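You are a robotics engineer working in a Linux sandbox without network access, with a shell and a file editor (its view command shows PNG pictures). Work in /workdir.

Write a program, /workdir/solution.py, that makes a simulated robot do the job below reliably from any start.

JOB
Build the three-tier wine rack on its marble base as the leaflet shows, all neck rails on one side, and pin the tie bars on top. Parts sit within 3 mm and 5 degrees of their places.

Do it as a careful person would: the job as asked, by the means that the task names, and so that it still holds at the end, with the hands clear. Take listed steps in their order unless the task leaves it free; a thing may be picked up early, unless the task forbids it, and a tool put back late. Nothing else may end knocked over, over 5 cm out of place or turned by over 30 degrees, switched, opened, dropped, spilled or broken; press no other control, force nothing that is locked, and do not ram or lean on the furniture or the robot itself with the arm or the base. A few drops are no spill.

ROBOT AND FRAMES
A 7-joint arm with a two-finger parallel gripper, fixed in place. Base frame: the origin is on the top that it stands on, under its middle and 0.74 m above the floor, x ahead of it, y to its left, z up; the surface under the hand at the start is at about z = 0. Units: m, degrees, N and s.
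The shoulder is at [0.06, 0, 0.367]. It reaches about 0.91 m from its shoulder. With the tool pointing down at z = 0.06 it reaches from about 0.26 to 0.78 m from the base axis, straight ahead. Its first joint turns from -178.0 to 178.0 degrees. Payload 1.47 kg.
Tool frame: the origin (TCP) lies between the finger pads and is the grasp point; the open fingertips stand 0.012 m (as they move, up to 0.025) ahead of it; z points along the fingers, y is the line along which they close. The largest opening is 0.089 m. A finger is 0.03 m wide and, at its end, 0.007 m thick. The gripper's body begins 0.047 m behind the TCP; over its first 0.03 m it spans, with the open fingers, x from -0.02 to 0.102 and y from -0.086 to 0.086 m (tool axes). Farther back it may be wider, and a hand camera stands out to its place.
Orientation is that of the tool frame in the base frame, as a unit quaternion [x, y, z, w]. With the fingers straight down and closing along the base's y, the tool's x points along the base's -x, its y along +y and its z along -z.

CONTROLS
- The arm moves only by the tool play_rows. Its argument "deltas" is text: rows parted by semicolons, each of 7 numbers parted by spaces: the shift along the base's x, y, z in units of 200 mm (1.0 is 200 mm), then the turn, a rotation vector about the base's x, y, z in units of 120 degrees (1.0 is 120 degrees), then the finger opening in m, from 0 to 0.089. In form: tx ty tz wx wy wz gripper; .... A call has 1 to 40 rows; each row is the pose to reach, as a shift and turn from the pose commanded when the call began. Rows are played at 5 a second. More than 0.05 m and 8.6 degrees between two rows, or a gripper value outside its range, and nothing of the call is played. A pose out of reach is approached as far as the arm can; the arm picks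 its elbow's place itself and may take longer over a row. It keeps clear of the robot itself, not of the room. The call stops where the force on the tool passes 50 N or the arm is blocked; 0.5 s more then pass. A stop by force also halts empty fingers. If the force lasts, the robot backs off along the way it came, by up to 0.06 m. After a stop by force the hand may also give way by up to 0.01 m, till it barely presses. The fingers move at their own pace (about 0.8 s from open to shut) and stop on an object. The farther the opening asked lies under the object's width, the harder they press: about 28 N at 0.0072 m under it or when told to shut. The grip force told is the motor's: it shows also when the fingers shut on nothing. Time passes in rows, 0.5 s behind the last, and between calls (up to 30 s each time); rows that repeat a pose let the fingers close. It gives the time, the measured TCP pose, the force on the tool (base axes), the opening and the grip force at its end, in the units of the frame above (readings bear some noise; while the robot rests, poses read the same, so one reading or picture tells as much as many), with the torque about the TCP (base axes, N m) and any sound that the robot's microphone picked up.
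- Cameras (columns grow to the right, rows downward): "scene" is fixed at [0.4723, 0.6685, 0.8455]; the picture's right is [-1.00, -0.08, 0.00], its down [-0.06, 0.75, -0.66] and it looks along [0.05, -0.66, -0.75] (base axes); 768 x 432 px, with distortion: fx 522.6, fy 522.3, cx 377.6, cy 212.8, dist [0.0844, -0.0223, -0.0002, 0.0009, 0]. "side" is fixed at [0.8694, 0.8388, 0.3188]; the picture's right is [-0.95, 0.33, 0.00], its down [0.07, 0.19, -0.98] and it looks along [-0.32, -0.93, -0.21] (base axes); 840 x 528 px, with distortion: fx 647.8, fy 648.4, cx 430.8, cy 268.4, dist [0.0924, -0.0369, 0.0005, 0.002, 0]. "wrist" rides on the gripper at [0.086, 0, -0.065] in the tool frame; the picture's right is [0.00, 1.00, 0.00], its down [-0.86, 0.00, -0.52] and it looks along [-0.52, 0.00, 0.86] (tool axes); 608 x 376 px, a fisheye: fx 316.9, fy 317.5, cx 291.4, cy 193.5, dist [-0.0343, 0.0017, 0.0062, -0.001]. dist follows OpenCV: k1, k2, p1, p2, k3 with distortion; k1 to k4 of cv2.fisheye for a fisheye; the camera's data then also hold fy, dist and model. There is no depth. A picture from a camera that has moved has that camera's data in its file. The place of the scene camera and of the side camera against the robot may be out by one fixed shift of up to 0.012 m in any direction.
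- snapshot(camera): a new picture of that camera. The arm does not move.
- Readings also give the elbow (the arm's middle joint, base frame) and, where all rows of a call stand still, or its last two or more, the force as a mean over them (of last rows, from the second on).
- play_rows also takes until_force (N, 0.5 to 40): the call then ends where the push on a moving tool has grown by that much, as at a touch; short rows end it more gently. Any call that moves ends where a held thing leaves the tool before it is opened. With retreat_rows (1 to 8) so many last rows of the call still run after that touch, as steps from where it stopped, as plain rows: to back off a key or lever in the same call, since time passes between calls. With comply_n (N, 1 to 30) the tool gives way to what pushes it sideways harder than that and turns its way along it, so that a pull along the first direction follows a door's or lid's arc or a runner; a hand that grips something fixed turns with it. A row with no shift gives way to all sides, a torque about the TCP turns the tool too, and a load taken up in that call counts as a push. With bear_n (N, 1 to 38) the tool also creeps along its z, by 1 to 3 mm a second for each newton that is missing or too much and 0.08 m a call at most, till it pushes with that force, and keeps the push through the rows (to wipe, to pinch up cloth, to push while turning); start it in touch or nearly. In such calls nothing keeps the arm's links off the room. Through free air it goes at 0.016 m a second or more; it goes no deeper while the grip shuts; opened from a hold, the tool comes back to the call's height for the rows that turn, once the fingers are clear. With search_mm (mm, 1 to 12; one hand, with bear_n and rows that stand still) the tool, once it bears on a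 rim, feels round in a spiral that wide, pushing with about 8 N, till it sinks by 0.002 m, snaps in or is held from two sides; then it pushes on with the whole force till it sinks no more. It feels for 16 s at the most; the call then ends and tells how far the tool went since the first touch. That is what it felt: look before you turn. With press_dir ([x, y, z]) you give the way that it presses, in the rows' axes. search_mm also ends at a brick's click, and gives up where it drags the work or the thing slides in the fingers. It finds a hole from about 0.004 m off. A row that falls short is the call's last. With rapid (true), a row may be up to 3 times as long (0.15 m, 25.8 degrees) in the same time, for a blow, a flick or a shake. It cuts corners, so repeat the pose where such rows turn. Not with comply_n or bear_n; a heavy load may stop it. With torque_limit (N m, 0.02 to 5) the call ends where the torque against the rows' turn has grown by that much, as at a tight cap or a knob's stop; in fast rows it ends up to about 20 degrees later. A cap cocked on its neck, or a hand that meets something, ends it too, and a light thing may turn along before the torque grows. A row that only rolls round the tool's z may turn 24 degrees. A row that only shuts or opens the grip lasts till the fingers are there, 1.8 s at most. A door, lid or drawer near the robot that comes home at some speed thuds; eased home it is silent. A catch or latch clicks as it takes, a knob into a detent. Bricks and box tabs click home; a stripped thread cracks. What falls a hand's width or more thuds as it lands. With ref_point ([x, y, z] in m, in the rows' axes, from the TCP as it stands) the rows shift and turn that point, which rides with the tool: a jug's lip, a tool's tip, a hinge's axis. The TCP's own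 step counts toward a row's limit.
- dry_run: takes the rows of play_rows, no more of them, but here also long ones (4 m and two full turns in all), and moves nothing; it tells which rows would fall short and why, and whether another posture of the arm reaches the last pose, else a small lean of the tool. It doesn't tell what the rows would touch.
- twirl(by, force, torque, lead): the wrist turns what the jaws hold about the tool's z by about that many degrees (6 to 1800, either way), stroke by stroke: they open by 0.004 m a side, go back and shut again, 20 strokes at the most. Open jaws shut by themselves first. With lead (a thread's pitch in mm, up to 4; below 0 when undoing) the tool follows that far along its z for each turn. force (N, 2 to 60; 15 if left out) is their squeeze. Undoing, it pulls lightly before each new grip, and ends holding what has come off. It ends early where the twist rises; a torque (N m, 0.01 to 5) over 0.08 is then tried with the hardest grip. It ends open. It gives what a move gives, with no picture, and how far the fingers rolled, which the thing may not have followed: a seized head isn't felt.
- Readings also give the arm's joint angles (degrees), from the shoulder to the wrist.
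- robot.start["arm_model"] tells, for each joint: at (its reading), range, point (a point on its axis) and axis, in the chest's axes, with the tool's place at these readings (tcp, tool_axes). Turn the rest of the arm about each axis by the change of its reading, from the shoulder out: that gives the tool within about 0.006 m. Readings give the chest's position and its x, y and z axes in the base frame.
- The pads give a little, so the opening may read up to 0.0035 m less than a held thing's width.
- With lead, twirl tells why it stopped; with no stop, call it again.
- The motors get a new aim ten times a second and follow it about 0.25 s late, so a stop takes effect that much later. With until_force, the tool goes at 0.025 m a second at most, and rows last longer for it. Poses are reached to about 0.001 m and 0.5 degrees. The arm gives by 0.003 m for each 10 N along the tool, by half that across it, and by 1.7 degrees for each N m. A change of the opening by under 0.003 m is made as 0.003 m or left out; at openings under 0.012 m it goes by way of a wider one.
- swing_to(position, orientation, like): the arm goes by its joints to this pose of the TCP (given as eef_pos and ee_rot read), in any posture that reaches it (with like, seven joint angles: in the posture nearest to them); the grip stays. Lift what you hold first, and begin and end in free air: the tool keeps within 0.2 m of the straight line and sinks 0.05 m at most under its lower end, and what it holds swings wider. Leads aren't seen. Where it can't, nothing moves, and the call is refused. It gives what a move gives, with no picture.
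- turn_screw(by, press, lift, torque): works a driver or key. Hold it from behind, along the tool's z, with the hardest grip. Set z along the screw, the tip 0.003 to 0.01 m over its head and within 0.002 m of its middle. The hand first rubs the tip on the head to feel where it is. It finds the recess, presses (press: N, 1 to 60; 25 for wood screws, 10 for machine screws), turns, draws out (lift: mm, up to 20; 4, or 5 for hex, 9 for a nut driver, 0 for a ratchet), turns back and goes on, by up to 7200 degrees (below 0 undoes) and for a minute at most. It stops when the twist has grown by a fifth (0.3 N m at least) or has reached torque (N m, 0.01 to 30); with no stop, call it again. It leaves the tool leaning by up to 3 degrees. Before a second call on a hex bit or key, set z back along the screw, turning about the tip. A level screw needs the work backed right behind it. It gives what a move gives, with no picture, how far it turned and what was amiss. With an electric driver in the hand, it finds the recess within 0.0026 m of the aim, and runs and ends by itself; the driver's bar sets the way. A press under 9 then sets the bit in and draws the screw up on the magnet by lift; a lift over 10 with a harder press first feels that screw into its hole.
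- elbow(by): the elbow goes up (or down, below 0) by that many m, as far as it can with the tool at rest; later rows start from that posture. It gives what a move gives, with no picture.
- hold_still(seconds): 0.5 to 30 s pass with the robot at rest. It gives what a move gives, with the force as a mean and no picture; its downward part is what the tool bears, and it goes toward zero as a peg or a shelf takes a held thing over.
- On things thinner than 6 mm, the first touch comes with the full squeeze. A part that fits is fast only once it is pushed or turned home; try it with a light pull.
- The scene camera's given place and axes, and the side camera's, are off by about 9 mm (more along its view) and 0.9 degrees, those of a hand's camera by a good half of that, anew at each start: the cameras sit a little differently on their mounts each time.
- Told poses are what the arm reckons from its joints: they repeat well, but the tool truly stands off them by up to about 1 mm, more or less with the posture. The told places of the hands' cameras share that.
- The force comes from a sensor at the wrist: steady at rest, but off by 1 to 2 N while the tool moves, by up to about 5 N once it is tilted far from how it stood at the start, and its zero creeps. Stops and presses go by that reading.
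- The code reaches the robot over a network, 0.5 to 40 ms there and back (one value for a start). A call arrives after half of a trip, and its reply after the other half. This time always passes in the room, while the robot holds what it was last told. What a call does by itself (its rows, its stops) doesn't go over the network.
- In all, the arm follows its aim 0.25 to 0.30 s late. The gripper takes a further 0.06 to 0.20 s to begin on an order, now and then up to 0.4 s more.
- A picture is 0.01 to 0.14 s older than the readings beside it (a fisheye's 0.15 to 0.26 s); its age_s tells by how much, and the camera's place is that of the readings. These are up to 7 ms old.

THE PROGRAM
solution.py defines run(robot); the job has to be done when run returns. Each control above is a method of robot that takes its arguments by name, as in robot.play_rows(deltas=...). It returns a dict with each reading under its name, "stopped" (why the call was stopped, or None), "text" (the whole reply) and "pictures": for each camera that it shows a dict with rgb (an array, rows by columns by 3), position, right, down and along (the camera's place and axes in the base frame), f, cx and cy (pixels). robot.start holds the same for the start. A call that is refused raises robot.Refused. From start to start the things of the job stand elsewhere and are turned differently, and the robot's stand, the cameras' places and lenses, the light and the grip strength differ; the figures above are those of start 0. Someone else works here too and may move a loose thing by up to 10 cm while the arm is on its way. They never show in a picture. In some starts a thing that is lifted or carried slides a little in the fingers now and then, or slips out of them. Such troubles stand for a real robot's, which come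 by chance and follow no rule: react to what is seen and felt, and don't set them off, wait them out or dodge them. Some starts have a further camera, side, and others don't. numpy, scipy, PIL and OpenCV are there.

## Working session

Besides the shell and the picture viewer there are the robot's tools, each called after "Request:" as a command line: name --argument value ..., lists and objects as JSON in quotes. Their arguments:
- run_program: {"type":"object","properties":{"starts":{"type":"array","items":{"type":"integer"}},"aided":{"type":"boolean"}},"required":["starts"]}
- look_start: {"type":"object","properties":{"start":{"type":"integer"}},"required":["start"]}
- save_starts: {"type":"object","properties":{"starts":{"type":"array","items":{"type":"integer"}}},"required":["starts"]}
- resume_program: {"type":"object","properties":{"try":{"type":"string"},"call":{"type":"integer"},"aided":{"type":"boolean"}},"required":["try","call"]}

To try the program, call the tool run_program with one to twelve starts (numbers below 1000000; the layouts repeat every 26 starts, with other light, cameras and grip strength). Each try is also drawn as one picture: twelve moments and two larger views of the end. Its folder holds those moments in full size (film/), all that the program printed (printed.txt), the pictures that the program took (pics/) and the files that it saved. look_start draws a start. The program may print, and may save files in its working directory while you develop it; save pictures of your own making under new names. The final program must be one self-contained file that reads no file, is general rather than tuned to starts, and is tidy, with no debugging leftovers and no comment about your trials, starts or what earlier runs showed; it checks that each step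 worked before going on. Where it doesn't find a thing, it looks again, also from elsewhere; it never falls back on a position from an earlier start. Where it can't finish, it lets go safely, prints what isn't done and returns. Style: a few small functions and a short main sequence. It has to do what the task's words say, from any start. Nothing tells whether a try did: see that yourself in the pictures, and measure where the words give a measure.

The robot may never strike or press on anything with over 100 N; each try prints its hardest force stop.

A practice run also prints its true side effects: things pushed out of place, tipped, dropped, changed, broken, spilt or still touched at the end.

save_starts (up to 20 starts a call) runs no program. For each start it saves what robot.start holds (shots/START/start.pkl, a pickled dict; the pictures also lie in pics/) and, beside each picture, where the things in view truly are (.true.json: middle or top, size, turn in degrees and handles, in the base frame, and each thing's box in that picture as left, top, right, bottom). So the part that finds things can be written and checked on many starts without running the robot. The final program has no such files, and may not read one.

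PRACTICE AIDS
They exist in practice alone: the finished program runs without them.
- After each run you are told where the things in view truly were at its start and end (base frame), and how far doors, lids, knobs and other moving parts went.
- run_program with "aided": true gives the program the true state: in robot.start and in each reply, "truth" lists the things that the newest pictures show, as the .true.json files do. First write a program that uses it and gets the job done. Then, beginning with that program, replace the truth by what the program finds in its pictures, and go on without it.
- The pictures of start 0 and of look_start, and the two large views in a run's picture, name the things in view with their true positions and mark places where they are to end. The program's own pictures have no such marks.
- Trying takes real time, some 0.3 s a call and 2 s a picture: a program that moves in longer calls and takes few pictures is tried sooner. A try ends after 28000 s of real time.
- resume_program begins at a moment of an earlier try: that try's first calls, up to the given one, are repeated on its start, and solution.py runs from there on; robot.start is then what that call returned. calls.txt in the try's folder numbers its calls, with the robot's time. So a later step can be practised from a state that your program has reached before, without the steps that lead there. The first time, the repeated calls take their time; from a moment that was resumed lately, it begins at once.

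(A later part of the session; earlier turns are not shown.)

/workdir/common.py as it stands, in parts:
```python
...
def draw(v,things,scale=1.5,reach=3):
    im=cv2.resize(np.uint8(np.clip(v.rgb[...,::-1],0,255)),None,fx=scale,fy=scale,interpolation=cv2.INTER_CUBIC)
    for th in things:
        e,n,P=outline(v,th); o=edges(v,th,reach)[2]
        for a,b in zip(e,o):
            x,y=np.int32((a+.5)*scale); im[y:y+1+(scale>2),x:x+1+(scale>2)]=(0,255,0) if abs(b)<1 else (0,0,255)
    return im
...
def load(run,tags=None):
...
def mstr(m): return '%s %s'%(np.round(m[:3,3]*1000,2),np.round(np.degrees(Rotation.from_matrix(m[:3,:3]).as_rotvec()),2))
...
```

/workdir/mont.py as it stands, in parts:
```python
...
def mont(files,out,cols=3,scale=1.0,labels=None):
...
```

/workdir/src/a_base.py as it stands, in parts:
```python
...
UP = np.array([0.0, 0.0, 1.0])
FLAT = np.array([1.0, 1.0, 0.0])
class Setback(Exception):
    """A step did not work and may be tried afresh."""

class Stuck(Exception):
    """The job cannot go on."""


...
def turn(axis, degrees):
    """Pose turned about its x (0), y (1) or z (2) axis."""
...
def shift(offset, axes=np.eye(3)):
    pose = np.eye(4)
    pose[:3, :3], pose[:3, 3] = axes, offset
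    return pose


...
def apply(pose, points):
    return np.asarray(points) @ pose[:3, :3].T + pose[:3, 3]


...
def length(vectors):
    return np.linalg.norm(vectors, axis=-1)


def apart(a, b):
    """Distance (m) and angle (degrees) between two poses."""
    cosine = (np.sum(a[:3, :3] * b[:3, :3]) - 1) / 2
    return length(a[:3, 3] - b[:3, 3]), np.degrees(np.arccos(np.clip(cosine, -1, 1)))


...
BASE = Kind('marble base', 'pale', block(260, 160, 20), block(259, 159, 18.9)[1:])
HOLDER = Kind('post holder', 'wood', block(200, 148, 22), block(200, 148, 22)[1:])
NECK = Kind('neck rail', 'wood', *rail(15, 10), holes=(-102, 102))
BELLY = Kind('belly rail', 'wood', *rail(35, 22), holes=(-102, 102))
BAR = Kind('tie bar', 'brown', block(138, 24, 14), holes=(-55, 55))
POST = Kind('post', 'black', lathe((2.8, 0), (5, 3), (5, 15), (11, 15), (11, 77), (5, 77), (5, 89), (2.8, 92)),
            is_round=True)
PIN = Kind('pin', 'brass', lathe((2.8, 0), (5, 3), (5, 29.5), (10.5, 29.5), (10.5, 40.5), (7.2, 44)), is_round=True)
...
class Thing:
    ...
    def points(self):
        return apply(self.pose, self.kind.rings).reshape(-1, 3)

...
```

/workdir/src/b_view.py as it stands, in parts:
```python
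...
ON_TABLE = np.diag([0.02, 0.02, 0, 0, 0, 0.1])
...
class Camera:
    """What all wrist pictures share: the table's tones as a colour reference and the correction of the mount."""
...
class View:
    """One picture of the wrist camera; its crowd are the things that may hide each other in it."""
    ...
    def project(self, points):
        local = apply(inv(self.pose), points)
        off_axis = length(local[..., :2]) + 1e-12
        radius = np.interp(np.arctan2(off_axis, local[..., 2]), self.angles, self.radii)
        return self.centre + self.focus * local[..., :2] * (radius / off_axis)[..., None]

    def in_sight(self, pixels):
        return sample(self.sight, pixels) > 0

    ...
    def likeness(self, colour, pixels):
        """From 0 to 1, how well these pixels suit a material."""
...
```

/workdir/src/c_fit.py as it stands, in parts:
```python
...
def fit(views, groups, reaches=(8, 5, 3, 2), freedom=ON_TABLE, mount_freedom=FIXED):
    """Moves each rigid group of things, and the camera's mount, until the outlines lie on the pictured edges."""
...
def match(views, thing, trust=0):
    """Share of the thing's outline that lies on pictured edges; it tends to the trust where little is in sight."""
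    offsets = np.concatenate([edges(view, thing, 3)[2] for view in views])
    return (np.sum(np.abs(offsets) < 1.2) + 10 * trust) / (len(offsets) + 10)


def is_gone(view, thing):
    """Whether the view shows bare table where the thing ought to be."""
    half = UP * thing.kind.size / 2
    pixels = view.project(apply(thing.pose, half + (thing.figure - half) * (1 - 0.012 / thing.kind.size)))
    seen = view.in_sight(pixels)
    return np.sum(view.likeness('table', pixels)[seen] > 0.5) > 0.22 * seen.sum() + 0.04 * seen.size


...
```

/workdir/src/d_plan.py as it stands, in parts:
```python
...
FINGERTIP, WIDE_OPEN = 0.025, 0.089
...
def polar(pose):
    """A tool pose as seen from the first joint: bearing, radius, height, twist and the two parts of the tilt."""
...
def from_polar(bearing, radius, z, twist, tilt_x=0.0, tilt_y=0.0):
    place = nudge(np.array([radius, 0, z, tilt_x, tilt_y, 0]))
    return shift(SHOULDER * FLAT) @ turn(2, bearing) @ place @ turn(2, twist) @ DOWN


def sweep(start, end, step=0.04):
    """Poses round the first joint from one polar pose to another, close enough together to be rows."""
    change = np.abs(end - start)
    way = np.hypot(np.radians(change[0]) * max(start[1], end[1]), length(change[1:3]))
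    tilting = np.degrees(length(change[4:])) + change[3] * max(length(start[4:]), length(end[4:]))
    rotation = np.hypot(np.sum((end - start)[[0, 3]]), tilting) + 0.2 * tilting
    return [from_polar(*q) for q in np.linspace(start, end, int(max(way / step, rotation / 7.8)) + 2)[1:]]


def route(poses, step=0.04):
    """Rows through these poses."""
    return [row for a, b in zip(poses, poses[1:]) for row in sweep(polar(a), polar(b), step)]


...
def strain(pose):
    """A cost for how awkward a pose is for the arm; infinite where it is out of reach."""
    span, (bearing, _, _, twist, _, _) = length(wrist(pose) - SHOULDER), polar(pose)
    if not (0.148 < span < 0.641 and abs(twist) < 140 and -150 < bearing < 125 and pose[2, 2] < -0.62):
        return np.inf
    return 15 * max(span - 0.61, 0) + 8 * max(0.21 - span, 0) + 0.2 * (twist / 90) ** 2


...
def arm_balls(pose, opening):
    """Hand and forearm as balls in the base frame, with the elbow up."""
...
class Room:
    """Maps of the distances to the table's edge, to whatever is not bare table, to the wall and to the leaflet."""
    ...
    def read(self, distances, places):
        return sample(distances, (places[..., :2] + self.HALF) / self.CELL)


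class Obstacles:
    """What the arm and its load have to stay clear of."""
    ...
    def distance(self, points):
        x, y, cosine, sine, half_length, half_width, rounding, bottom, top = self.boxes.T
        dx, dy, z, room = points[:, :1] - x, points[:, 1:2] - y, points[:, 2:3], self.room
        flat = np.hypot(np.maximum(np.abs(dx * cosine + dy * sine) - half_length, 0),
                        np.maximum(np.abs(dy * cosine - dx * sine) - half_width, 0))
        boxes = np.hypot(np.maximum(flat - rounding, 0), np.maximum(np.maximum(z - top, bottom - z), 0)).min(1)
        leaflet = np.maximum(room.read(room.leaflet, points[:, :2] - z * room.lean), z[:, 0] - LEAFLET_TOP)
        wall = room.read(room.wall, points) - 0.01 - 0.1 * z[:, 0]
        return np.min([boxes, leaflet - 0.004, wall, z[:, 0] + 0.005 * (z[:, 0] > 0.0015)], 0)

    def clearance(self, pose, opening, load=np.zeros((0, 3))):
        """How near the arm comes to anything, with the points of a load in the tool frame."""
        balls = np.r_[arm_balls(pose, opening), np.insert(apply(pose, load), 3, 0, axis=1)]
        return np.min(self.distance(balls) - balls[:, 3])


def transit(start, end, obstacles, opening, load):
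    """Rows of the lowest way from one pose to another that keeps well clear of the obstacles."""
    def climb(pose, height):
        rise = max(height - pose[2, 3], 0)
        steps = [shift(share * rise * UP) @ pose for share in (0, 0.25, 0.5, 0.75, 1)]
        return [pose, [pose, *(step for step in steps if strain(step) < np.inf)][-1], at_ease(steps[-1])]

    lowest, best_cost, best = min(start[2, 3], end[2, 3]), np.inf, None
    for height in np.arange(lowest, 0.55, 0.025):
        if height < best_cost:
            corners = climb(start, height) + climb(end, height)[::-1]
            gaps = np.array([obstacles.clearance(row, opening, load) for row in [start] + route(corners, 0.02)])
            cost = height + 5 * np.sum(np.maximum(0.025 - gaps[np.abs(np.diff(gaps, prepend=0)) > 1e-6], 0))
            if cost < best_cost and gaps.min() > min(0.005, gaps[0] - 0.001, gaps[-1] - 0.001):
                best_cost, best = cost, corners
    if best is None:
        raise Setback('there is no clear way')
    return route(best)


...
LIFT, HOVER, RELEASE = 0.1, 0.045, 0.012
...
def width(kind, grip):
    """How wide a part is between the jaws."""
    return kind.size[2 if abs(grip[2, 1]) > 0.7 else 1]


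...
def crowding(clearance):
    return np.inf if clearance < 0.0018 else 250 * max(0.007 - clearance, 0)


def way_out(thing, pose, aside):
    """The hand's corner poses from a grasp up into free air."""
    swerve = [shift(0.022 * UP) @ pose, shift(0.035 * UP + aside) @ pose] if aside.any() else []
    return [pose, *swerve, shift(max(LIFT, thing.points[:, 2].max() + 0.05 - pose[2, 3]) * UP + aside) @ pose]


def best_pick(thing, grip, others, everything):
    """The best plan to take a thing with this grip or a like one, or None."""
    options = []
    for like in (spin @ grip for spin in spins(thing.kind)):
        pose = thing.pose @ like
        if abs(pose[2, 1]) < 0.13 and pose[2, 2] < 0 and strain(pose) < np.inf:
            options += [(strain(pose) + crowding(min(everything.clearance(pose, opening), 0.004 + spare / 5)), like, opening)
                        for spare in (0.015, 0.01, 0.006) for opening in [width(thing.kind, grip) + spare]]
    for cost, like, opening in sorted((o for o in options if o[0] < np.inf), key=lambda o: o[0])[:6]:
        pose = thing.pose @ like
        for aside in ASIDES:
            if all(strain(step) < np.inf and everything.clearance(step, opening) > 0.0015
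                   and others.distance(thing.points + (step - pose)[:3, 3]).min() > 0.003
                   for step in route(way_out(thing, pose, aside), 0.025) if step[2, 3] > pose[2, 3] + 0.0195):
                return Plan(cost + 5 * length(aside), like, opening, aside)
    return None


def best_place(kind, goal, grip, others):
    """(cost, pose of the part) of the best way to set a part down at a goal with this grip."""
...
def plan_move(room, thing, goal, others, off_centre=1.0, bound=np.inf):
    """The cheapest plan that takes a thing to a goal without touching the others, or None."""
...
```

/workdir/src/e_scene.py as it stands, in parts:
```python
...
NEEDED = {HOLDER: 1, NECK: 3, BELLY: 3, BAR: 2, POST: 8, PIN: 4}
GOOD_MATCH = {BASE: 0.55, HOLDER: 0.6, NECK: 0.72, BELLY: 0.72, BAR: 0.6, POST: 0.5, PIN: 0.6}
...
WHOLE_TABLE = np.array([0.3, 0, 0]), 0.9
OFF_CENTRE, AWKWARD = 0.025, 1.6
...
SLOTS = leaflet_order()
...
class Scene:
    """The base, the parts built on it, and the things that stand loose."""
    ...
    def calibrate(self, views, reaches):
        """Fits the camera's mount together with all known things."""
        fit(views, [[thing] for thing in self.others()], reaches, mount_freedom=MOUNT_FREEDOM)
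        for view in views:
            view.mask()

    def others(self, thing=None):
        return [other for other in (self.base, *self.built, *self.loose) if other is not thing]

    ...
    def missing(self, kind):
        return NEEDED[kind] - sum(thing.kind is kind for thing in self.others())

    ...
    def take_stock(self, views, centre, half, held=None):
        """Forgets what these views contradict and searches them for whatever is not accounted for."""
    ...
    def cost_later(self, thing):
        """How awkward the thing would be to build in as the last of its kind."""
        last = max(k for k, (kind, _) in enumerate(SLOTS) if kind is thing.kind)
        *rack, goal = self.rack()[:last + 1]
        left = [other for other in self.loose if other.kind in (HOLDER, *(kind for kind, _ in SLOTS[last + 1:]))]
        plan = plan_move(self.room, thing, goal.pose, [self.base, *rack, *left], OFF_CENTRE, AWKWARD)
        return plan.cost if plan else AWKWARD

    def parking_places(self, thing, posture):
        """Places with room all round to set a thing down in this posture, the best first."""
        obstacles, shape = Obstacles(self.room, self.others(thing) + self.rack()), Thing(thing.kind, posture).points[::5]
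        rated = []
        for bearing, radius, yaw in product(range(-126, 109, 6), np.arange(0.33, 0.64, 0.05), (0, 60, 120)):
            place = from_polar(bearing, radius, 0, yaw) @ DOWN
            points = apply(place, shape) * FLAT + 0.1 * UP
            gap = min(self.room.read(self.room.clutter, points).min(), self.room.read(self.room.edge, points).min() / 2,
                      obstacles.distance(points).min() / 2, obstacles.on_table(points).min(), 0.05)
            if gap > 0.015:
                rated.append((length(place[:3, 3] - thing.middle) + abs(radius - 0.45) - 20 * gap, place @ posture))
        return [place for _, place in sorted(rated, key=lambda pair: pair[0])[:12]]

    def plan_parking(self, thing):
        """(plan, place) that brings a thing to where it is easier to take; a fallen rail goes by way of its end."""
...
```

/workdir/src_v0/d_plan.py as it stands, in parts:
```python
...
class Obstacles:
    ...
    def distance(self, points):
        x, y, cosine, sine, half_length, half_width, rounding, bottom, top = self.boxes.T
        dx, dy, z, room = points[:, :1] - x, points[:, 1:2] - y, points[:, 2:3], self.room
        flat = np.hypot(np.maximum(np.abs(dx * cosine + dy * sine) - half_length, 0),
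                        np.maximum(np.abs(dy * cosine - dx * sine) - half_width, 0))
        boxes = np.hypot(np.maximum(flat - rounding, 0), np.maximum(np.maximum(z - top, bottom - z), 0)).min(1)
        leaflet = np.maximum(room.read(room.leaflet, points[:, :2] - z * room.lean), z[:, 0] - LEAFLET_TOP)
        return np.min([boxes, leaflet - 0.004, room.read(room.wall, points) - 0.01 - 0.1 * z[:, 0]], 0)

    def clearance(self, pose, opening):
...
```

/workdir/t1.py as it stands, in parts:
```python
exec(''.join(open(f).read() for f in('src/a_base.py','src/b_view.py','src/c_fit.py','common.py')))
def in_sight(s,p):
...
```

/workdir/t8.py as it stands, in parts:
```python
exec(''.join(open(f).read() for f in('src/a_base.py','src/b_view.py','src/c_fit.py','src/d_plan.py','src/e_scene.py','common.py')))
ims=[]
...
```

```bash
cd /workdir && cat > sub.py <<'E'
A,B,C,D,E_,F,G='src/a_base.py','src/b_view.py','src/c_fit.py','src/d_plan.py','src/e_scene.py','src/f_arm.py','src/g_job.py'
def sub(f,a,b):
    s=open(f).read(); assert s.count(a)==1,(f,s.count(a),a); open(f,'w').write(s.replace(a,b))
E
python3 - <<'E'
from sub import *
sub(D,'''        wall = room.read(room.wall, points) - 0.01 - 0.1 * z[:, 0]
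        return np.min([boxes, leaflet - 0.004, wall, z[:, 0] + 0.005 * (z[:, 0] > 0.0015)], 0)
''','''        return np.min([boxes, leaflet - 0.004, room.read(room.wall, points) - 0.01 - 0.1 * z[:, 0]], 0)
''')
sub(D,"return np.min(self.distance(balls) - balls[:, 3])","return np.min(np.minimum(self.distance(balls), balls[:, 2] + 0.001) - balls[:, 3])")
sub(D,'''            options += [(strain(pose) + crowding(min(everything.clearance(pose, opening), 0.004 + spare / 5)), like, opening)
                        for spare in (0.015, 0.01, 0.006) for opening in [width(thing.kind, grip) + spare]]
''','''            options += [(strain(pose) + crowding(everything.clearance(pose, opening)), like, opening)
                        for opening in width(thing.kind, grip) + np.array([0.015, 0.01, 0.006])]
''')
sub(D,"int(max(way / step, rotation / 7.8)) + 2)[1:]]","int(max(way / step, rotation / 7.8) + 1.999))[1:]]")
sub(D,"np.maximum(0.025 - gaps[np.abs(np.diff(gaps, prepend=0)) > 1e-6], 0)","np.maximum(0.025 - gaps, 0)")
sub(E_,'''            points = apply(place, shape) * FLAT + 0.1 * UP
''','''            points = apply(place, shape) * FLAT
''')
sub(E_,"obstacles.distance(points).min() / 2, obstacles.on_table(points).min(), 0.05)","obstacles.distance(points).min(), obstacles.distance(points + 0.1 * UP).min() / 2, 0.05)")
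E
cat > src/f_arm.py <<'E'
# ---------------------------------------------------------------- the arm

class Arm:
    """The robot, moved by tool poses. Its load is the thing in the jaws, and its grip the tool in that thing's frame."""

    def __init__(self, robot):
        self.robot, self.jaws, self.load, self.grip = robot, WIDE_OPEN, None, None
        self.note(robot.start)
        self.aim = self.pose
        self.camera = Camera(self.picture())

    def note(self, reading):
        self.pose = shift(reading['eef_pos'], Rotation.from_quat(reading['ee_rot']).as_matrix())
        self.opening, self.joints = reading['opening'], reading['joint angles']
        if self.load:
            self.load.pose = self.pose @ inv(self.grip)

    def row(self, pose):
        turning = Rotation.from_matrix(pose[:3, :3] @ self.aim[:3, :3].T).as_rotvec(degrees=True)
        return ' '.join(f'{value:.5f}' for value in (*(pose - self.aim)[:3, 3] / 0.2, *turning / 120, self.jaws))

    def play(self, poses, **guard):
        """Goes through the poses; returns whether it got to the last without the guard feeling a touch."""
        for chunk in (poses[first:first + 22] for first in range(0, len(poses), 22)):
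            try:
                reading = self.robot.play_rows(deltas=';'.join(map(self.row, chunk)), **guard)
            except self.robot.Refused as refusal:
                raise Setback(f'a move was refused: {refusal}') from refusal
            self.note(reading)
            stop = reading['stopped'] or next((key for key in reading if key.startswith('out of reach')), '')
            self.aim = self.pose if stop else chunk[-1]
            if self.load and ('left the tool' in stop or self.opening < width(self.load.kind, self.grip) - 0.006):
                dropped, self.load = self.load, None
                raise Lost(f'the {dropped.kind.name} slipped out of the fingers', dropped)
            if 'as much as was asked' in stop:
                return False
            if stop:
                raise Setback(stop)
        return True

    def move(self, *poses, step=0.015, **guard):
        """Goes straight through these corner poses and comes to rest."""
        return self.play(route([self.aim, *poses], step) + [poses[-1]] * 2, **guard)

    def set_jaws(self, opening):
        self.jaws = opening
        self.play([self.aim] * 3)

    def raise_elbow(self):
        if abs(self.joints[2]) > 25:
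            self.note(self.robot.elbow(by=0.3))
            self.play([self.aim] * 2)

    def unwind(self, pose):
        """Goes to the pose from a wrist that may be turned by half a turn, the way that the last joint allows."""
        start = polar(self.aim)
        start[3] -= 360 * round((start[3] + self.joints[6]) / 360)
        self.play(sweep(start, polar(pose)))
        self.raise_elbow()

    def picture(self):
        return self.robot.snapshot(camera='wrist')['pictures']['wrist']

    def look(self):
        """A view from where the arm rests in free air, which is also where later rows count from."""
        self.aim = self.pose
        return View(self.camera, self.picture(), self.pose, self.opening)


E
cat > src/g_job.py <<'E'
# ---------------------------------------------------------------- looking round

NEAR_RING, FAR_RING = (0.40, 0.38, 12), (0.50, 0.36, 45)  # radius, height and outward lean of the tool


def on_ring(bearing, radius, height, lean, twist=0):
    return from_polar(bearing, radius, height, twist) @ turn(1, lean)


def table_share(views, bearing, radii):
    """The share of these places along a bearing where some view shows the table."""
    places = np.array([from_polar(bearing, radius, 0, 0)[:3, 3] for radius in radii])
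    pixels = [view.project(places) for view in views]
    return np.mean(np.any([v.in_sight(p) & (v.likeness('table', p) > 0.5) for v, p in zip(views, pixels)], 0))


def first_views(arm):
    """Views from high up to both sides, as far as the table goes."""
    middle = np.clip(polar(arm.pose)[0], -110, 90)
    arm.unwind(on_ring(middle, *NEAR_RING))
    arm.move(arm.aim)
    views = [arm.look()]
    for end in (118, -135):
        for bearing in np.linspace(middle, end, int(abs(end - middle) / 35) + 2)[1:]:
            if table_share(views, bearing, np.linspace(0.25, 0.55, 16)) < 0.15:
                break
            arm.move(on_ring(bearing, *NEAR_RING), step=0.04)
            arm.raise_elbow()
            views.append(arm.look())
    return views


class Builder:
    """Moves the parts with the arm and keeps the scene up to date."""

    def __init__(self, arm):
        self.arm = arm
        views = first_views(arm)
        self.scene = scene = Scene(views)
        views += self.ring_views(FAR_RING) + self.close_views(scene.base.middle)
        scene.calibrate(views, (16, 12, 8, 5, 3, 2, 2))
        if match(views, scene.base) < GOOD_MATCH[BASE]:
            raise Setback('the marble base is not seen clearly')
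        scene.room = Room(views, scene.base)
        scene.take_stock(views, *WHOLE_TABLE)
        scene.calibrate(views, (3, 2, 2))

    def obstacles(self):
        return Obstacles(self.scene.room, self.scene.others(self.arm.load))

    def carried(self):
        arm = self.arm
        return apply(inv(arm.grip), arm.load.kind.rings.reshape(-1, 3)) if arm.load else np.zeros((0, 3))

    def travel(self, pose):
        arm = self.arm
        arm.play(transit(arm.aim, pose, self.obstacles(), max(arm.opening, arm.jaws), self.carried()) + [pose] * 3)
        arm.raise_elbow()

    def view_from(self, poses):
        """A list with the view from the first of these poses that is free, if there is one."""
        for pose in map(at_ease, poses):
            if strain(pose) < np.inf and self.obstacles().clearance(pose, WIDE_OPEN, self.carried()) > 0.03:
                self.travel(pose)
                if not self.arm.load and self.arm.jaws < WIDE_OPEN:
                    self.arm.set_jaws(WIDE_OPEN)
                return [self.arm.look()]
        return []

    def ring_views(self, ring):
        """Views along the table's whole width at the distance that this ring looks at."""
        (radius, height, lean), room, bearings = ring, self.scene.room, np.arange(-130, 116, 5)
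        places = np.array([from_polar(bearing, radius + lean / 200, 0, 0)[:3, 3] for bearing in bearings])
        bearings = bearings[room.read(room.edge, places) > 0.03]
        groups = np.array_split(bearings, len(bearings) // 7 + 1) if len(bearings) else []
        return [view for group in groups
                for view in self.view_from(on_ring(group.mean(), radius - back, height, lean) for back in (0, 0.1))]

    def close_views(self, centre):
        """Views of a place from three sides."""
        bearing, radius = polar(shift(centre))[:2]
        return [view for twist in np.array([110, 0, -110]) * np.copysign(1, polar(self.arm.aim)[3])
                for view in self.view_from(on_ring(bearing, radius, z, 15, twist) for z in (0.24, 0.3, 0.36, 0.42))]

    def search(self, centre=None):
        """Looks for what is not accounted for: round a place if one is given, then over the whole table."""
        scene = self.scene
        if centre is not None:
            scene.take_stock(self.close_views(centre), centre, 0.36, self.arm.load)
        if any(map(scene.missing, NEEDED)):
            scene.take_stock(self.ring_views(NEAR_RING) + self.ring_views(FAR_RING), *WHOLE_TABLE, self.arm.load)

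    def glance(self):
        """A view in which the things near the hand are still in their places."""
        view = self.arm.look()
        view.crowd = self.scene.others()
        for thing in (self.scene.base, *self.scene.loose):
            near = length((thing.points - self.arm.pose[:3, 3]) * FLAT).min() < 0.2
            if near and thing is not self.arm.load and is_gone(view, thing):
                raise Lost(f'the {thing.kind.name} is not where it was', thing)
        return view

    # ------------------------------------------------------------ handling

    def pick(self, thing, plan):
        arm, name = self.arm, thing.kind.name
        self.travel(way_out(thing, thing.pose @ plan.grip, plan.aside)[-1])
        arm.set_jaws(plan.opening)
        view, expected = self.glance(), thing.points
        fit([view], [[thing]], freedom=ON_TABLE / 4)
        if match([view], thing, trust=1) < 0.4 or length(thing.points - expected).max() > 0.006:
            raise Lost(f'the {name} is not where it was', thing)
        way = way_out(thing, thing.pose @ plan.grip, plan.aside)
        if arm.move(*way[::-1], step=0.005, until_force=6):
            arm.set_jaws(0)
        if abs(arm.opening - width(thing.kind, plan.grip)) > 0.003:
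            arm.set_jaws(plan.opening)
            arm.move(*[pose for pose in way[:-1] if pose[2, 3] > arm.pose[2, 3]], way[-1])
            raise Lost(f'the {name} could not be gripped', thing)
        arm.load, arm.grip = thing, plan.grip
        self.check_grip(arm.look())
        arm.move(*way[1:])

    def check_grip(self, view):
        """Measures how the load lies in the jaws."""
        arm, view.crowd = self.arm, self.scene.others()
        arm.load.pose = believed = arm.pose @ inv(arm.grip)
        before = match([view], arm.load)
        fit([view], [[arm.load]], (16, 12, 8, 5, 3, 2, 2), np.kron(np.eye(2), arm.pose[:3, :3]) @ IN_JAWS)
        if match([view], arm.load) > max(before + 0.25, 0.6):
            arm.grip = inv(arm.load.pose) @ arm.pose
        else:
            arm.load.pose = believed

    def place(self, support, slot):
        """Seats the load at a pose on its support and lets go."""
        arm, thing = self.arm, self.arm.load
        goal = best_place(thing.kind, support[0].pose @ slot, arm.grip, self.obstacles())[1]
        if goal is None:
            raise Setback(f'the {thing.kind.name} cannot be set down as it is held')
        slot = inv(support[0].pose) @ goal
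        self.travel(shift(HOVER * UP) @ goal @ arm.grip)
        for offset in FEEL_ROUND:
            view = self.glance()
            self.check_grip(view)
            fit([view], [support], (5, 3, 2), ON_TABLE / 20)
            seat = shift(offset) @ support[0].pose @ slot @ arm.grip
            arm.move(shift(0.034 * UP) @ seat)
            arm.move(shift(-0.002 * UP) @ seat, step=0.002, until_force=15)
            if arm.pose[2, 3] < seat[2, 3] + 0.0025:
                return self.let_go()
            arm.move(shift(HOVER * UP) @ seat)
        raise Setback(f'the {thing.kind.name} does not go home')

    def let_go(self):
        arm, thing = self.arm, self.arm.load
        arm.move(arm.pose)
        arm.load = None
        arm.set_jaws(width(thing.kind, arm.grip) + RELEASE)
        rise = thing.points[:, 2].max() + 0.01 - arm_balls(arm.pose, arm.opening)[:, 2].min()
        arm.move(shift(min(rise, HOVER) * UP) @ arm.aim)

    def park(self, thing):
        """Brings a thing to where it is easier to take; returns whether there was a way."""
        plan, place = self.scene.plan_parking(thing)
        if plan:
            self.pick(thing, plan)
            support = self.scene.spare(HOLDER) if 0.005 < place[2, 3] < 0.01 else [self.scene.base, *self.scene.built]
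            self.place(support, inv(support[0].pose) @ place)
        return bool(plan)

    def fetch(self, kind, goal):
        """Takes up a part of this kind, first of all one that the growing rack would hem in."""
        scene = self.scene
        if not scene.spare(kind):
            self.search()
        for _ in range(3):
            plans = {thing: plan_move(scene.room, thing, goal, scene.others(thing), OFF_CENTRE) for thing in scene.spare(kind)}
            if any(plans.values()):
                thing = min(filter(plans.get, plans), key=lambda thing: plans[thing].cost - 0.9 * scene.cost_later(thing))
                return self.pick(thing, plans[thing])
            if not any(map(self.park, plans)):
                break
        raise Setback(f'there is no {kind.name} that can be taken')

    def install(self, kind, slot):
        scene = self.scene
        if not self.arm.load:
            self.fetch(kind, scene.base.pose @ slot)
        thing = self.arm.load
        self.place([scene.base, *scene.built], slot)
        scene.loose.remove(thing)
        scene.built.append(thing)
        thing.pose = scene.base.pose @ slot
        view = self.arm.look()
        view.crowd = scene.others()
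        match([view], thing)

    def make_room(self):
        """Moves away the parts that the finished tiers would hem in."""
        for thing in list(self.scene.loose):
            if thing.kind is not HOLDER and self.scene.cost_later(thing) >= AWKWARD:
                self.park(thing)

    def persist(self, step, *arguments):
        """Does a step, looking for whatever gets lost on the way, and tries again after a setback."""
        trouble = None
        for _ in range(7):
            try:
                if isinstance(trouble, Lost):
                    self.scene.loose = [thing for thing in self.scene.loose if thing is not trouble.thing]
                    self.search(trouble.thing.middle)
                return step(*arguments)
            except Setback as setback:
                trouble = setback
                print(f'Setback: {trouble}.')
        raise Stuck(str(trouble))


IN_JAWS = np.diag([0.003, 0, 0.003, 0, 0.03, 0])
FEEL_ROUND = [np.zeros(3)] * 2 + [0.0025 * turn(2, angle)[:3, 0] for angle in (0, 180, 90, 270)]


def run(robot):
    arm = Arm(robot)
    builder = Builder(arm)
    try:
        for number, (kind, slot) in enumerate(SLOTS):
            if number == 2:
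                builder.persist(builder.make_room)
            builder.persist(builder.install, kind, slot)
        builder.close_views(builder.scene.base.middle)
    except Stuck as reason:
        print(f'Not done: {reason}')
E
python3 - <<'E'
from sub import *
sub(A,'''class Stuck(Exception):''','''class Lost(Setback):
    """A thing is no longer where it was believed to be."""

    def __init__(self, reason, thing):
        super().__init__(reason)
        self.thing = thing


class Stuck(Exception):''')
E
cat > src/z_dev.py <<'E'


# ================================================================ development harness
import pickle as _pickle, time as _time, traceback as _tb, builtins as _bi
_S = dict(n=0, clock=0, builder=None, depth=0, views=[], last=None)
_LOG, _TXT = [], []
def _say(*a): _TXT.append('%4d %6.1f ' % (_S['n'], _S['clock']) + ' '.join(str(x) for x in a))
def print(*a): _say('PRINT', *a)
def _mm(v): return '(' + ' '.join('%.1f' % x for x in np.asarray(v) * 1000) + ')'
def _state():
    b = _S['builder']; sc = getattr(b, 'scene', None)
    if sc is None: return []
    return [(t.kind.name, t.pose.copy(), 'held' if t is b.arm.load else 'loose' if t in sc.loose else 'built') for t in sc.others()]
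class _Robot:
    def __init__(s, robot): s.r, s.start, s.Refused = robot, robot.start, robot.Refused
    def __getattr__(s, name):
        def call(**kw):
            _S['n'] += 1
            r = getattr(s.r, name)(**kw)
            if name != 'snapshot':
                _S['clock'], _S['last'] = r['clock'], r
                d = {k: v for k, v in r.items() if k not in ('text', 'pictures', 'truth', 'chest axes', 'chest position')}
                _LOG.append(('call', _S['n'], name, kw, d))
                short = [k for k in r if k.startswith('out of reach')] if name != 'elbow' else []
                if r['stopped'] or short or r.get('heard') or kw.get('until_force', 0) > 6:
                    _say('  ', name, kw.get('until_force', ''), (r['stopped'] or '')[:30], short or '', r.get('heard', ''), _mm(r['eef_pos']), 'F', r['contact_force'], 'T', r['torque'], 'g', r['opening'], r['joint angles'] if short else '')
            return r
        return call
def _wrap(owner, name, before=None, after=None):
    old = getattr(owner, name) if owner else globals()[name]
    def new(*a, **k):
        memo = before(*a, **k) if before else None
        out = old(*a, **k)
        if after: after(memo, out, *a, **k)
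        return out
    setattr(owner, name, new) if owner else globals().__setitem__(name, new)
def _pic(memo, p, arm):
    q = {k: v for k, v in p.items() if k != 'rgb'}
    q['jpg'] = cv2.imencode('.jpg', p['rgb'][..., ::-1], [cv2.IMWRITE_JPEG_QUALITY, 93, cv2.IMWRITE_JPEG_SAMPLING_FACTOR, cv2.IMWRITE_JPEG_SAMPLING_FACTOR_444])[1].tobytes()
    _LOG.append(('pic', _S['n'], q, arm.pose.copy(), arm.opening, arm.camera.mount.copy() if hasattr(arm, 'camera') else np.eye(4), _state()))
_wrap(Arm, 'picture', None, _pic)
_match = match
def _fit0(views, groups, *a, **k):
    if len(views) == 1: return groups[0][0].pose.copy(), groups[0][0].middle, _match(views, groups[0][0])
def _fit1(memo, out, views, groups, *a, **k):
    if memo:
        t = groups[0][0]; R = views[0].tool[:3, :3]
        _say('   fit', t.kind.name, 'HELD' if t is _S['builder'].arm.load else '', _mm((t.middle - memo[1]) @ R), np.round(Rotation.from_matrix(t.pose[:3, :3] @ memo[0][:3, :3].T).as_rotvec(degrees=True) @ R, 1), 'm %.2f>%.2f' % (memo[2], _match(views, t)))
_wrap(None, 'fit', _fit0, _fit1)
_wrap(Builder, '__init__', lambda s, *a: _S.update(builder=s))
def _plan(p): return 'cost %.2f pitch %d tip %s open %.3f aside %s' % (p.cost, np.degrees(np.arccos(np.clip(-p.grip[2, 2], -1, 1))).round(), _mm(apply(p.grip, UP * FINGERTIP)), p.opening, _mm(p.aside[:2]))
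_wrap(Builder, 'pick', lambda s, t, p: _say(' pick', t.kind.name, _mm(t.middle), 'up %.2f' % t.pose[2, 2], _plan(p), np.round(polar(t.pose @ p.grip)[:4], 2)))
_wrap(Builder, 'place', lambda s, *a: _say(' place'))
_wrap(Builder, 'park', lambda s, t: _say(' PARK', t.kind.name, _mm(t.middle)))
_wrap(Builder, 'install', lambda s, k, *a: _say('INSTALL', len(s.scene.built), k.name))
_wrap(Builder, 'let_go', lambda s: _say('   let go; on base', _mm(apply(inv(s.scene.base.pose), s.arm.load.middle)), 'gave', _mm((s.arm.pose - s.arm.aim)[:3, 3] @ s.arm.pose[:3, :3])))
_wrap(Scene, 'take_stock', lambda *a: _time.process_time(), lambda t, o, s, v, *a: _say(' stock', len(v), 'views; missing', {k.name: s.missing(k) for k in NEEDED if s.missing(k)}, 'fallen', [(x.kind.name, _mm(x.middle)) for x in s.loose if not x.upright], '%.0fs' % (_time.process_time() - t)))
_wrap(Scene, 'calibrate', None, lambda m, o, s, v, *a: _say(' mount', _mm(v[0].camera.mount[:3, 3]), np.round(Rotation.from_matrix(v[0].camera.mount[:3, :3]).as_rotvec(degrees=True), 2), 'base', _mm(s.base.middle), 'm %.2f' % _match(v, s.base)))
_run = run
def run(robot):
    try:
        _run(_Robot(robot))
    except Exception:
        _say('PRINT CRASH', _tb.format_exc()[-700:])
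    sc = getattr(_S['builder'], 'scene', None)
    room = sc and {k: np.float16(v) for k, v in vars(sc.room).items()}
    _pickle.dump(dict(log=_LOG, room=room, end=_state()), open('log.pkl', 'wb'))
    open('trace.txt', 'w').write('\n'.join(_TXT) + '\n')
    _bi.print('built', sc and len(sc.built), 'calls', _S['n'], 'setbacks', sum('PRINT' in t for t in _TXT))
E
cat > build.py <<'E'
import sys,glob
fs=sorted(glob.glob('src/[a-y]_*.py'))+(['src/z_dev.py'] if 'final' not in sys.argv else [])
s=''.join(open(f).read() for f in fs)
open('solution.py','w').write(s); compile(s,'solution.py','exec'); print(len(s.splitlines()),'lines')
E
cat > dev.py <<'E'
import glob
exec(''.join(open(f).read() for f in sorted(glob.glob('/workdir/src/[a-y]_*.py'))+['/workdir/common.py']))
KINDS={k.name:k for k in (BASE,HOLDER,NECK,BELLY,BAR,POST,PIN)}
class Run:
    def __init__(s,name):
        s.dir=sorted(glob.glob(f'/workdir/runs/*start{name}'))[-1] if isinstance(name,int) else '/workdir/runs/'+name
        s.d=pickle.load(open(s.dir+'/log.pkl','rb')); s.pics={e[1]:e for e in s.d['log'] if e[0]=='pic'}; s.calls={e[1]:e for e in s.d['log'] if e[0]=='call'}
        s.cam=Camera(s.picture(min(s.pics))); s.cam.mount=s.pics[max(s.pics)][5]
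    def picture(s,n):
        p=dict(s.pics[n][2]); p['rgb']=cv2.imdecode(np.frombuffer(p['jpg'],np.uint8),1)[...,::-1]; return p
    def near(s,n): return min(s.pics,key=lambda k:abs(k-n))
    def view(s,n):
        e=s.pics[n]; v=View(s.cam,s.picture(n),e[3],e[4]); v.crowd=[Thing(KINDS[k],p.copy()) for k,p,r in e[6]]
        v.held=next((t for t,x in zip(v.crowd,e[6]) if x[2]=='held'),None); v.n=n; return v
    def views(s,a,b): return [s.view(n) for n in s.pics if a<=n<=b]
    def scene(s,n=None):
        st=s.d['end'] if n is None else s.pics[s.near(n)][6]; sc=Scene.__new__(Scene); T=[(Thing(KINDS[k],p.copy()),r) for k,p,r in st]
        sc.base=T[0][0]; sc.built=[t for t,r in T[1:] if r=='built']; sc.loose=[t for t,r in T[1:] if r!='built']
        sc.room=Room.__new__(Room); vars(sc.room).update({k:np.float32(v) for k,v in s.d['room'].items()}); return sc
    def show(s,ns,out='v/a.png',cols=3,scale=1,marks=True):
        ns=[s.near(n) for n in ns]; V=[s.view(n) for n in ns]; mont([draw(v,v.crowd if marks else [],scale) for v in V],out,cols,labels=ns)
E
python3 - <<'E'
import os; os.chdir('/workdir')
from dev import *
# row limits of sweeps
rng=np.random.default_rng(0); worst=np.zeros(2)
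for i in range(1500):
    q=[np.array([rng.uniform(-130,120),rng.uniform(.2,.8),rng.uniform(0,.4),rng.uniform(-140,140),*(rng.uniform(-.6,.6,2)*rng.integers(0,2))]) for _ in 'ab']
    if i%2: q[1]=np.where(rng.random(6)<.5,q[0],q[1])
    P=[from_polar(*q[0])]+sweep(*q)
    if len(P)>1: worst=np.maximum(worst,np.max([apart(a,b) for a,b in zip(P,P[1:])],0))
    assert np.allclose(polar(P[0]),q[0],atol=1e-6),(polar(P[0]),q[0])
print(worst)
S={}
for run in ('009_start105','009_start106','009_start107'):
    L,cam,V=load(run,('ring1',)); t0=time.time(); sc=Scene(V); print(mstr(cam.mount),np.round(sc.base.middle,4))
    m=cam.mount; L,cam,V=load(run,('ring1','ring2','base')); cam.mount=m
    sc.calibrate(V,(16,12,8,5,3,2,2)); print(mstr(cam.mount),np.round(sc.base.middle,4),match(V,sc.base)); sc.room=Room(V,sc.base); sc.take_stock(V,*WHOLE_TABLE); sc.calibrate(V,(3,2,2))
    print(mstr(cam.mount),{k.name:sc.missing(k) for k in NEEDED},time.time()-t0,'gone',[(i,t.kind.name) for i,v in enumerate(V) for t in sc.others() if is_gone(v,t)])
    S[run]=([(t.kind.name,t.pose) for t in sc.others()],vars(sc.room))
    t0=time.time(); print([(t.kind.name,round(float(sc.cost_later(t)),2)) for t in sc.loose if t.kind is not HOLDER],time.time()-t0)
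    for t in sc.loose:
        if t.kind is not HOLDER and sc.cost_later(t)>=AWKWARD:
            t0=time.time(); p,pl=sc.plan_parking(t); print('park',t.kind.name,np.round(t.middle,2),p and (p.cost,np.round(pl[:3,3],2)),time.time()-t0)
pickle.dump(S,open('scenes.pkl','wb'))
E
```

```text
[0.03999819 7.79390975]
[  1.72  -0.09 -15.42] [-0.36 -0.11 -0.1 ] [ 0.4139 -0.2947  0.01  ]
[ -1.27  -1.66 -15.85] [-0.5   0.06 -0.37] [ 0.4156 -0.2934  0.01  ] 0.9782336752564423
[ -1.35  -2.2  -15.73] [-0.57  0.07 -0.4 ] {'post holder': 0, 'neck rail': 0, 'belly rail': 0, 'tie bar': 0, 'post': 0, 'pin': 0} 17.664536476135254 gone []
[('neck rail', 0.18), ('neck rail', 0.41), ('neck rail', 1.09), ('belly rail', 1.6), ('belly rail', 1.6), ('belly rail', 1.6), ('tie bar', 1.36), ('tie bar', 0.57), ('post', 0.14), ('post', 0.14), ('post', 0.14), ('post', 0.18), ('post', 0.14), ('post', 0.14), ('post', 0.14), ('post', 0.14), ('pin', 0.32), ('pin', 0.3), ('pin', 0.3), ('pin', 0.54)] 2.4052181243896484
park belly rail [ 0.7  -0.41  0.02] (np.float64(0.6627528358088416), array([0.44, 0.  , 0.  ])) 1.1457841396331787
park belly rail [ 0.71 -0.36  0.02] (np.float64(0.54342108566083), array([0.44, 0.  , 0.  ])) 1.1750767230987549
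park belly rail [ 0.55 -0.47  0.02] (np.float64(0.25190982949721974), array([ 0.01, -0.48,  0.  ])) 0.2960519790649414
[ 0.89 -3.39 -5.43] [ 0.09  0.14 -0.04] [ 0.4155 -0.3703  0.01  ]
[-0.66 -3.73 -5.05] [ 0.03  0.22 -0.13] [ 0.4159 -0.3689  0.01  ] 0.9921645445641528
[-0.74 -4.09 -4.69] [-0.02  0.23 -0.17] {'post holder': 0, 'neck rail': 0, 'belly rail': 0, 'tie bar': 0, 'post': 0, 'pin': 0} 16.093708753585815 gone []
[('neck rail', 0.23), ('neck rail', 0.36), ('neck rail', 0.21), ('belly rail', 0.77), ('belly rail', 0.76), ('belly rail', 1.6), ('tie bar', 1.6), ('tie bar', 0.71), ('post', 0.14), ('post', 0.14), ('post', 0.14), ('post', 0.14), ('post', 0.14), ('post', 0.14), ('post', 0.14), ('post', 0.14), ('pin', 0.24), ('pin', 0.24), ('pin', 0.55), ('pin', 0.31)] 2.2186288833618164
park belly rail [ 0.71 -0.47  0.02] (np.float64(2.2913633943646223), array([ 0.69, -0.07,  0.  ])) 0.8065030574798584
park tie bar [ 0.19 -0.11  0.01] (np.float64(1.7686753973070983), array([0.39, 0.  , 0.  ])) 1.3806016445159912
[ 0.79 -2.38 -0.22] [-0.05  0.14 -0.13] [0.1298 0.3235 0.01  ]
[ 0.34 -2.27  0.46] [-0.12  0.25 -0.08] [0.1301 0.3224 0.01  ] 0.9588014981273408
[ 0.81 -2.34  1.06] [-0.13  0.17 -0.15] {'post holder': 0, 'neck rail': 0, 'belly rail': 0, 'tie bar': 0, 'post': 0, 'pin': 0} 16.44476580619812 gone []
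[('neck rail', 0.27), ('neck rail', 0.26), ('neck rail', 0.27), ('belly rail', 0.5), ('belly rail', 1.6), ('belly rail', 0.64), ('tie bar', 1.4), ('tie bar', 1.6), ('post', 0.14), ('post', 0.14), ('post', 0.14), ('post', 0.14), ('post', 0.14), ('post', 0.14), ('post', 0.14), ('post', 0.14), ('pin', 0.28), ('pin', 0.63), ('pin', 0.47), ('pin', 0.27)] 3.3250951766967773
park belly rail [0.39 0.65 0.02] (np.float64(3.410025155519075), array([-0.07,  0.62,  0.  ])) 0.8128006458282471
park tie bar [0.17 0.14 0.01] (np.float64(3.556508807443257), array([ 0.47, -0.13,  0.  ])) 1.6913032531738281
```

```bash
cd /workdir && python3 build.py
```

```text
1154 lines
```

Request:
run_program --starts '[208,209,210,211]'

```text
start 208: the program ran to its end; ended at 29 s after 23 calls; force stops 0; side effects: none; picture: runs/010_start208/film.png
truly, at the start (base frame, m): marble base middle [0.462, -0.002, 0.018], turned -139.0 degrees; neck rail middle [0.441, 0.267, 0.02], turned 24.0 degrees; belly rail middle [0.746, 0.136, 0.02], turned -156.0 degrees; rack post middle [0.384, -0.182, 0.053], turned -138.0 degrees; rack post middle [0.346, -0.217, 0.053], turned -138.0 degrees; rack post middle [0.307, -0.252, 0.053], turned -138.0 degrees; rack post middle [0.269, -0.286, 0.053], turned -138.0 degrees; neck rail middle [0.637, 0.245, 0.02], turned -120.0 degrees; belly rail middle [0.757, 0.026, 0.02], turned 49.0 degrees; rack post middle [0.419, -0.22, 0.053], turned -138.0 degrees; rack post middle [0.381, -0.255, 0.053], turned -138.0 degrees; rack post middle [0.342, -0.29, 0.053], turned -138.0 degrees; rack post middle [0.304, -0.325, 0.053], turned -138.0 degrees; neck rail middle [0.683, 0.184, 0.02], turned -138.0 degrees; belly rail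 middle [0.648, -0.24, 0.02], turned 118.0 degrees; tie bar middle [0.141, -0.335, 0.007], turned 174.0 degrees
truly, at the end (base frame, m): marble base middle [0.462, -0.002, 0.018], turned -139.0 degrees; neck rail middle [0.441, 0.267, 0.02], turned 24.0 degrees; belly rail middle [0.746, 0.136, 0.02], turned -156.0 degrees; rack post middle [0.384, -0.182, 0.053], turned -138.0 degrees; rack post middle [0.346, -0.217, 0.053], turned -138.0 degrees; rack post middle [0.307, -0.252, 0.053], turned -138.0 degrees; rack post middle [0.269, -0.286, 0.053], turned -138.0 degrees; neck rail middle [0.637, 0.245, 0.02], turned -120.0 degrees; belly rail middle [0.757, 0.026, 0.02], turned 49.0 degrees; rack post middle [0.419, -0.22, 0.053], turned -138.0 degrees; rack post middle [0.381, -0.255, 0.053], turned -138.0 degrees; rack post middle [0.342, -0.29, 0.053], turned -138.0 degrees; rack post middle [0.304, -0.325, 0.053], turned -138.0 degrees; neck rail middle [0.683, 0.184, 0.02], turned -138.0 degrees; belly rail middle [0.648, -0.24, 0.02], turned 118.0 degrees; tie bar middle [0.141, -0.335, 0.007], turned 174.0 degrees
built 0 calls 23 setbacks 1

start 209: the program ran to its end; ended at 964 s after 549 calls; force stops 0; side effects: none; picture: runs/010_start209/film.png
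truly, at the start (base frame, m): marble base middle [0.416, -0.294, 0.018], turned 172.0 degrees; neck rail middle [0.728, -0.113, 0.02], turned -27.0 degrees; belly rail middle [0.711, -0.361, 0.02], turned 173.0 degrees; rack post middle [0.16, -0.324, 0.053], turned 161.0 degrees; rack post middle [0.111, -0.307, 0.053], turned 161.0 degrees; rack post middle [0.062, -0.289, 0.053], turned 161.0 degrees; rack post middle [0.013, -0.272, 0.053], turned 161.0 degrees; neck rail middle [0.747, -0.233, 0.02], turned 164.0 degrees; belly rail middle [0.699, -0.412, 0.02], turned 171.0 degrees; rack post middle [0.143, -0.373, 0.053], turned 161.0 degrees; rack post middle [0.094, -0.356, 0.053], turned 161.0 degrees; rack post middle [0.045, -0.338, 0.053], turned 161.0 degrees; rack post middle [-0.004, -0.321, 0.053], turned 161.0 degrees; neck rail middle [0.718, -0.311, 0.02], turned 175.0 degrees; belly rail middle [0.546, -0.469, 0.02], turned -15.0 degrees; tie bar middle [0.404, -0.131, 0.007], turned -33.0 degrees
truly, at the end (base frame, m): marble base middle [0.416, -0.294, 0.018], turned 172.0 degrees; neck rail middle [0.407, -0.438, 0.083], turned 32.0 degrees; belly rail middle [0.425, -0.24, 0.142], turned 172.0 degrees; rack post middle [0.497, -0.377, 0.093], turned -146.0 degrees; rack post middle [0.305, -0.34, 0.092], turned -173.0 degrees; rack post middle [0.442, -0.411, 0.18], turned -125.0 degrees; rack post middle [0.527, -0.255, 0.193], turned -128.0 degrees; neck rail middle [0.362, -0.446, 0.117], turned -161.0 degrees; belly rail middle [0.425, -0.241, 0.244], turned 172.0 degrees; rack post middle [0.525, -0.255, 0.091], turned -158.0 degrees; rack post middle [0.324, -0.225, 0.091], turned -173.0 degrees; rack post middle [0.365,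 -0.41, 0.011], turned 17.0 degrees; rack post middle [0.324, -0.226, 0.193], turned -143.0 degrees; neck rail middle [0.407, -0.349, 0.041], turned 172.0 degrees; belly rail middle [0.424, -0.24, 0.04], turned -8.0 degrees; tie bar middle [0.46, -0.334, 0.059], turned -119.0 degrees
built 18 calls 549 setbacks 14

start 210: the program ran to its end; ended at 547 s after 296 calls; force stops 0; side effects: none; picture: runs/010_start210/film.png
truly, at the start (base frame, m): marble base middle [0.416, -0.369, 0.018], turned 83.0 degrees; neck rail middle [0.472, -0.098, 0.02], turned 24.0 degrees; belly rail middle [0.676, -0.355, 0.02], turned 178.0 degrees; rack post middle [0.237, -0.351, 0.053], turned 178.0 degrees; rack post middle [0.185, -0.35, 0.053], turned 178.0 degrees; rack post middle [0.133, -0.349, 0.053], turned 178.0 degrees; rack post middle [0.081, -0.347, 0.053], turned 178.0 degrees; neck rail middle [0.695, -0.239, 0.02], turned -177.0 degrees; belly rail middle [0.657, -0.4, 0.02], turned -179.0 degrees; rack post middle [0.236, -0.403, 0.053], turned 178.0 degrees; rack post middle [0.184, -0.402, 0.053], turned 178.0 degrees; rack post middle [0.132, -0.401, 0.053], turned 178.0 degrees; rack post middle [0.08, -0.399, 0.053], turned 178.0 degrees; neck rail middle [0.706, -0.293, 0.02], turned 178.0 degrees; belly rail middle [0.707, -0.473, 0.02], turned -179.0 degrees; tie bar middle [0.192, -0.11, 0.007], turned 139.0 degrees
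truly, at the end (base frame, m): marble base middle [0.416, -0.369, 0.018], turned 83.0 degrees; neck rail middle [0.362, -0.362, 0.04], turned -97.0 degrees; belly rail middle [0.471, -0.375, 0.04], turned 83.0 degrees; rack post middle [0.35, -0.464, 0.091], turned 173.0 degrees; rack post middle [0.458, -0.477, 0.091], turned 173.0 degrees; rack post middle [0.349, -0.465, 0.193], turned 172.0 degrees; rack post middle [0.458, -0.478, 0.193], turned -142.0 degrees; neck rail middle [0.697, -0.258, 0.011], turned 179.0 degrees; belly rail middle [0.471, -0.376, 0.142], turned 83.0 degrees; rack post middle [0.483, -0.274, 0.091], turned -154.0 degrees; rack post middle [0.375, -0.261, 0.091], turned -172.0 degrees; rack post middle [0.375, -0.263, 0.193], turned -172.0 degrees; rack post middle [0.484, -0.275, 0.193], turned -127.0 degrees; neck rail middle [0.362, -0.363, 0.142], turned 83.0 degrees; belly rail middle [0.711, -0.491, 0.02], turned 179.0 degrees; tie bar middle [0.442, 0.0, 0.007], turned 180.0 degrees
built 12 calls 296 setbacks 10

start 211: the program ran to its end; ended at 38 s after 31 calls; force stops 0; side effects: none; picture: runs/010_start211/film.png
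truly, at the start (base frame, m): marble base middle [0.13, 0.323, 0.018], turned -167.0 degrees; neck rail middle [0.056, 0.598, 0.02], turned 104.0 degrees; belly rail middle [0.278, 0.7, 0.02], turned -83.0 degrees; rack post middle [0.361, 0.131, 0.053], turned -46.0 degrees; rack post middle [0.397, 0.094, 0.053], turned -46.0 degrees; rack post middle [0.433, 0.057, 0.053], turned -46.0 degrees; rack post middle [0.47, 0.019, 0.053], turned -46.0 degrees; neck rail middle [0.165, 0.579, 0.02], turned -76.0 degrees; belly rail middle [0.343, 0.64, 0.02], turned -84.0 degrees; rack post middle [0.398, 0.167, 0.053], turned -46.0 degrees; rack post middle [0.434, 0.13, 0.053], turned -46.0 degrees; rack post middle [0.47, 0.093, 0.053], turned -46.0 degrees; rack post middle [0.507, 0.056, 0.053], turned -46.0 degrees; neck rail middle [0.231, 0.643, 0.02], turned -82.0 degrees; belly rail middle [0.391, 0.65, 0.02], turned -83.0 degrees; tie bar middle [0.173, 0.142, 0.007], turned -47.0 degrees
truly, at the end (base frame, m): marble base middle [0.13, 0.323, 0.018], turned -167.0 degrees; neck rail middle [0.056, 0.598, 0.02], turned 104.0 degrees; belly rail middle [0.278, 0.7, 0.02], turned -83.0 degrees; rack post middle [0.361, 0.131, 0.053], turned -46.0 degrees; rack post middle [0.397, 0.094, 0.053], turned -46.0 degrees; rack post middle [0.433, 0.057, 0.053], turned -46.0 degrees; rack post middle [0.47, 0.019, 0.053], turned -46.0 degrees; neck rail middle [0.165, 0.579, 0.02], turned -76.0 degrees; belly rail middle [0.343, 0.64, 0.02], turned -84.0 degrees; rack post middle [0.398, 0.167, 0.053], turned -46.0 degrees; rack post middle [0.434, 0.13, 0.053], turned -46.0 degrees; rack post middle [0.47, 0.093, 0.053], turned -46.0 degrees; rack post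 middle [0.507, 0.056, 0.053], turned -46.0 degrees; neck rail middle [0.231, 0.643, 0.02], turned -82.0 degrees; belly rail middle [0.391, 0.65, 0.02], turned -83.0 degrees; tie bar middle [0.173, 0.142, 0.007], turned -47.0 degrees
built 0 calls 31 setbacks 1
```

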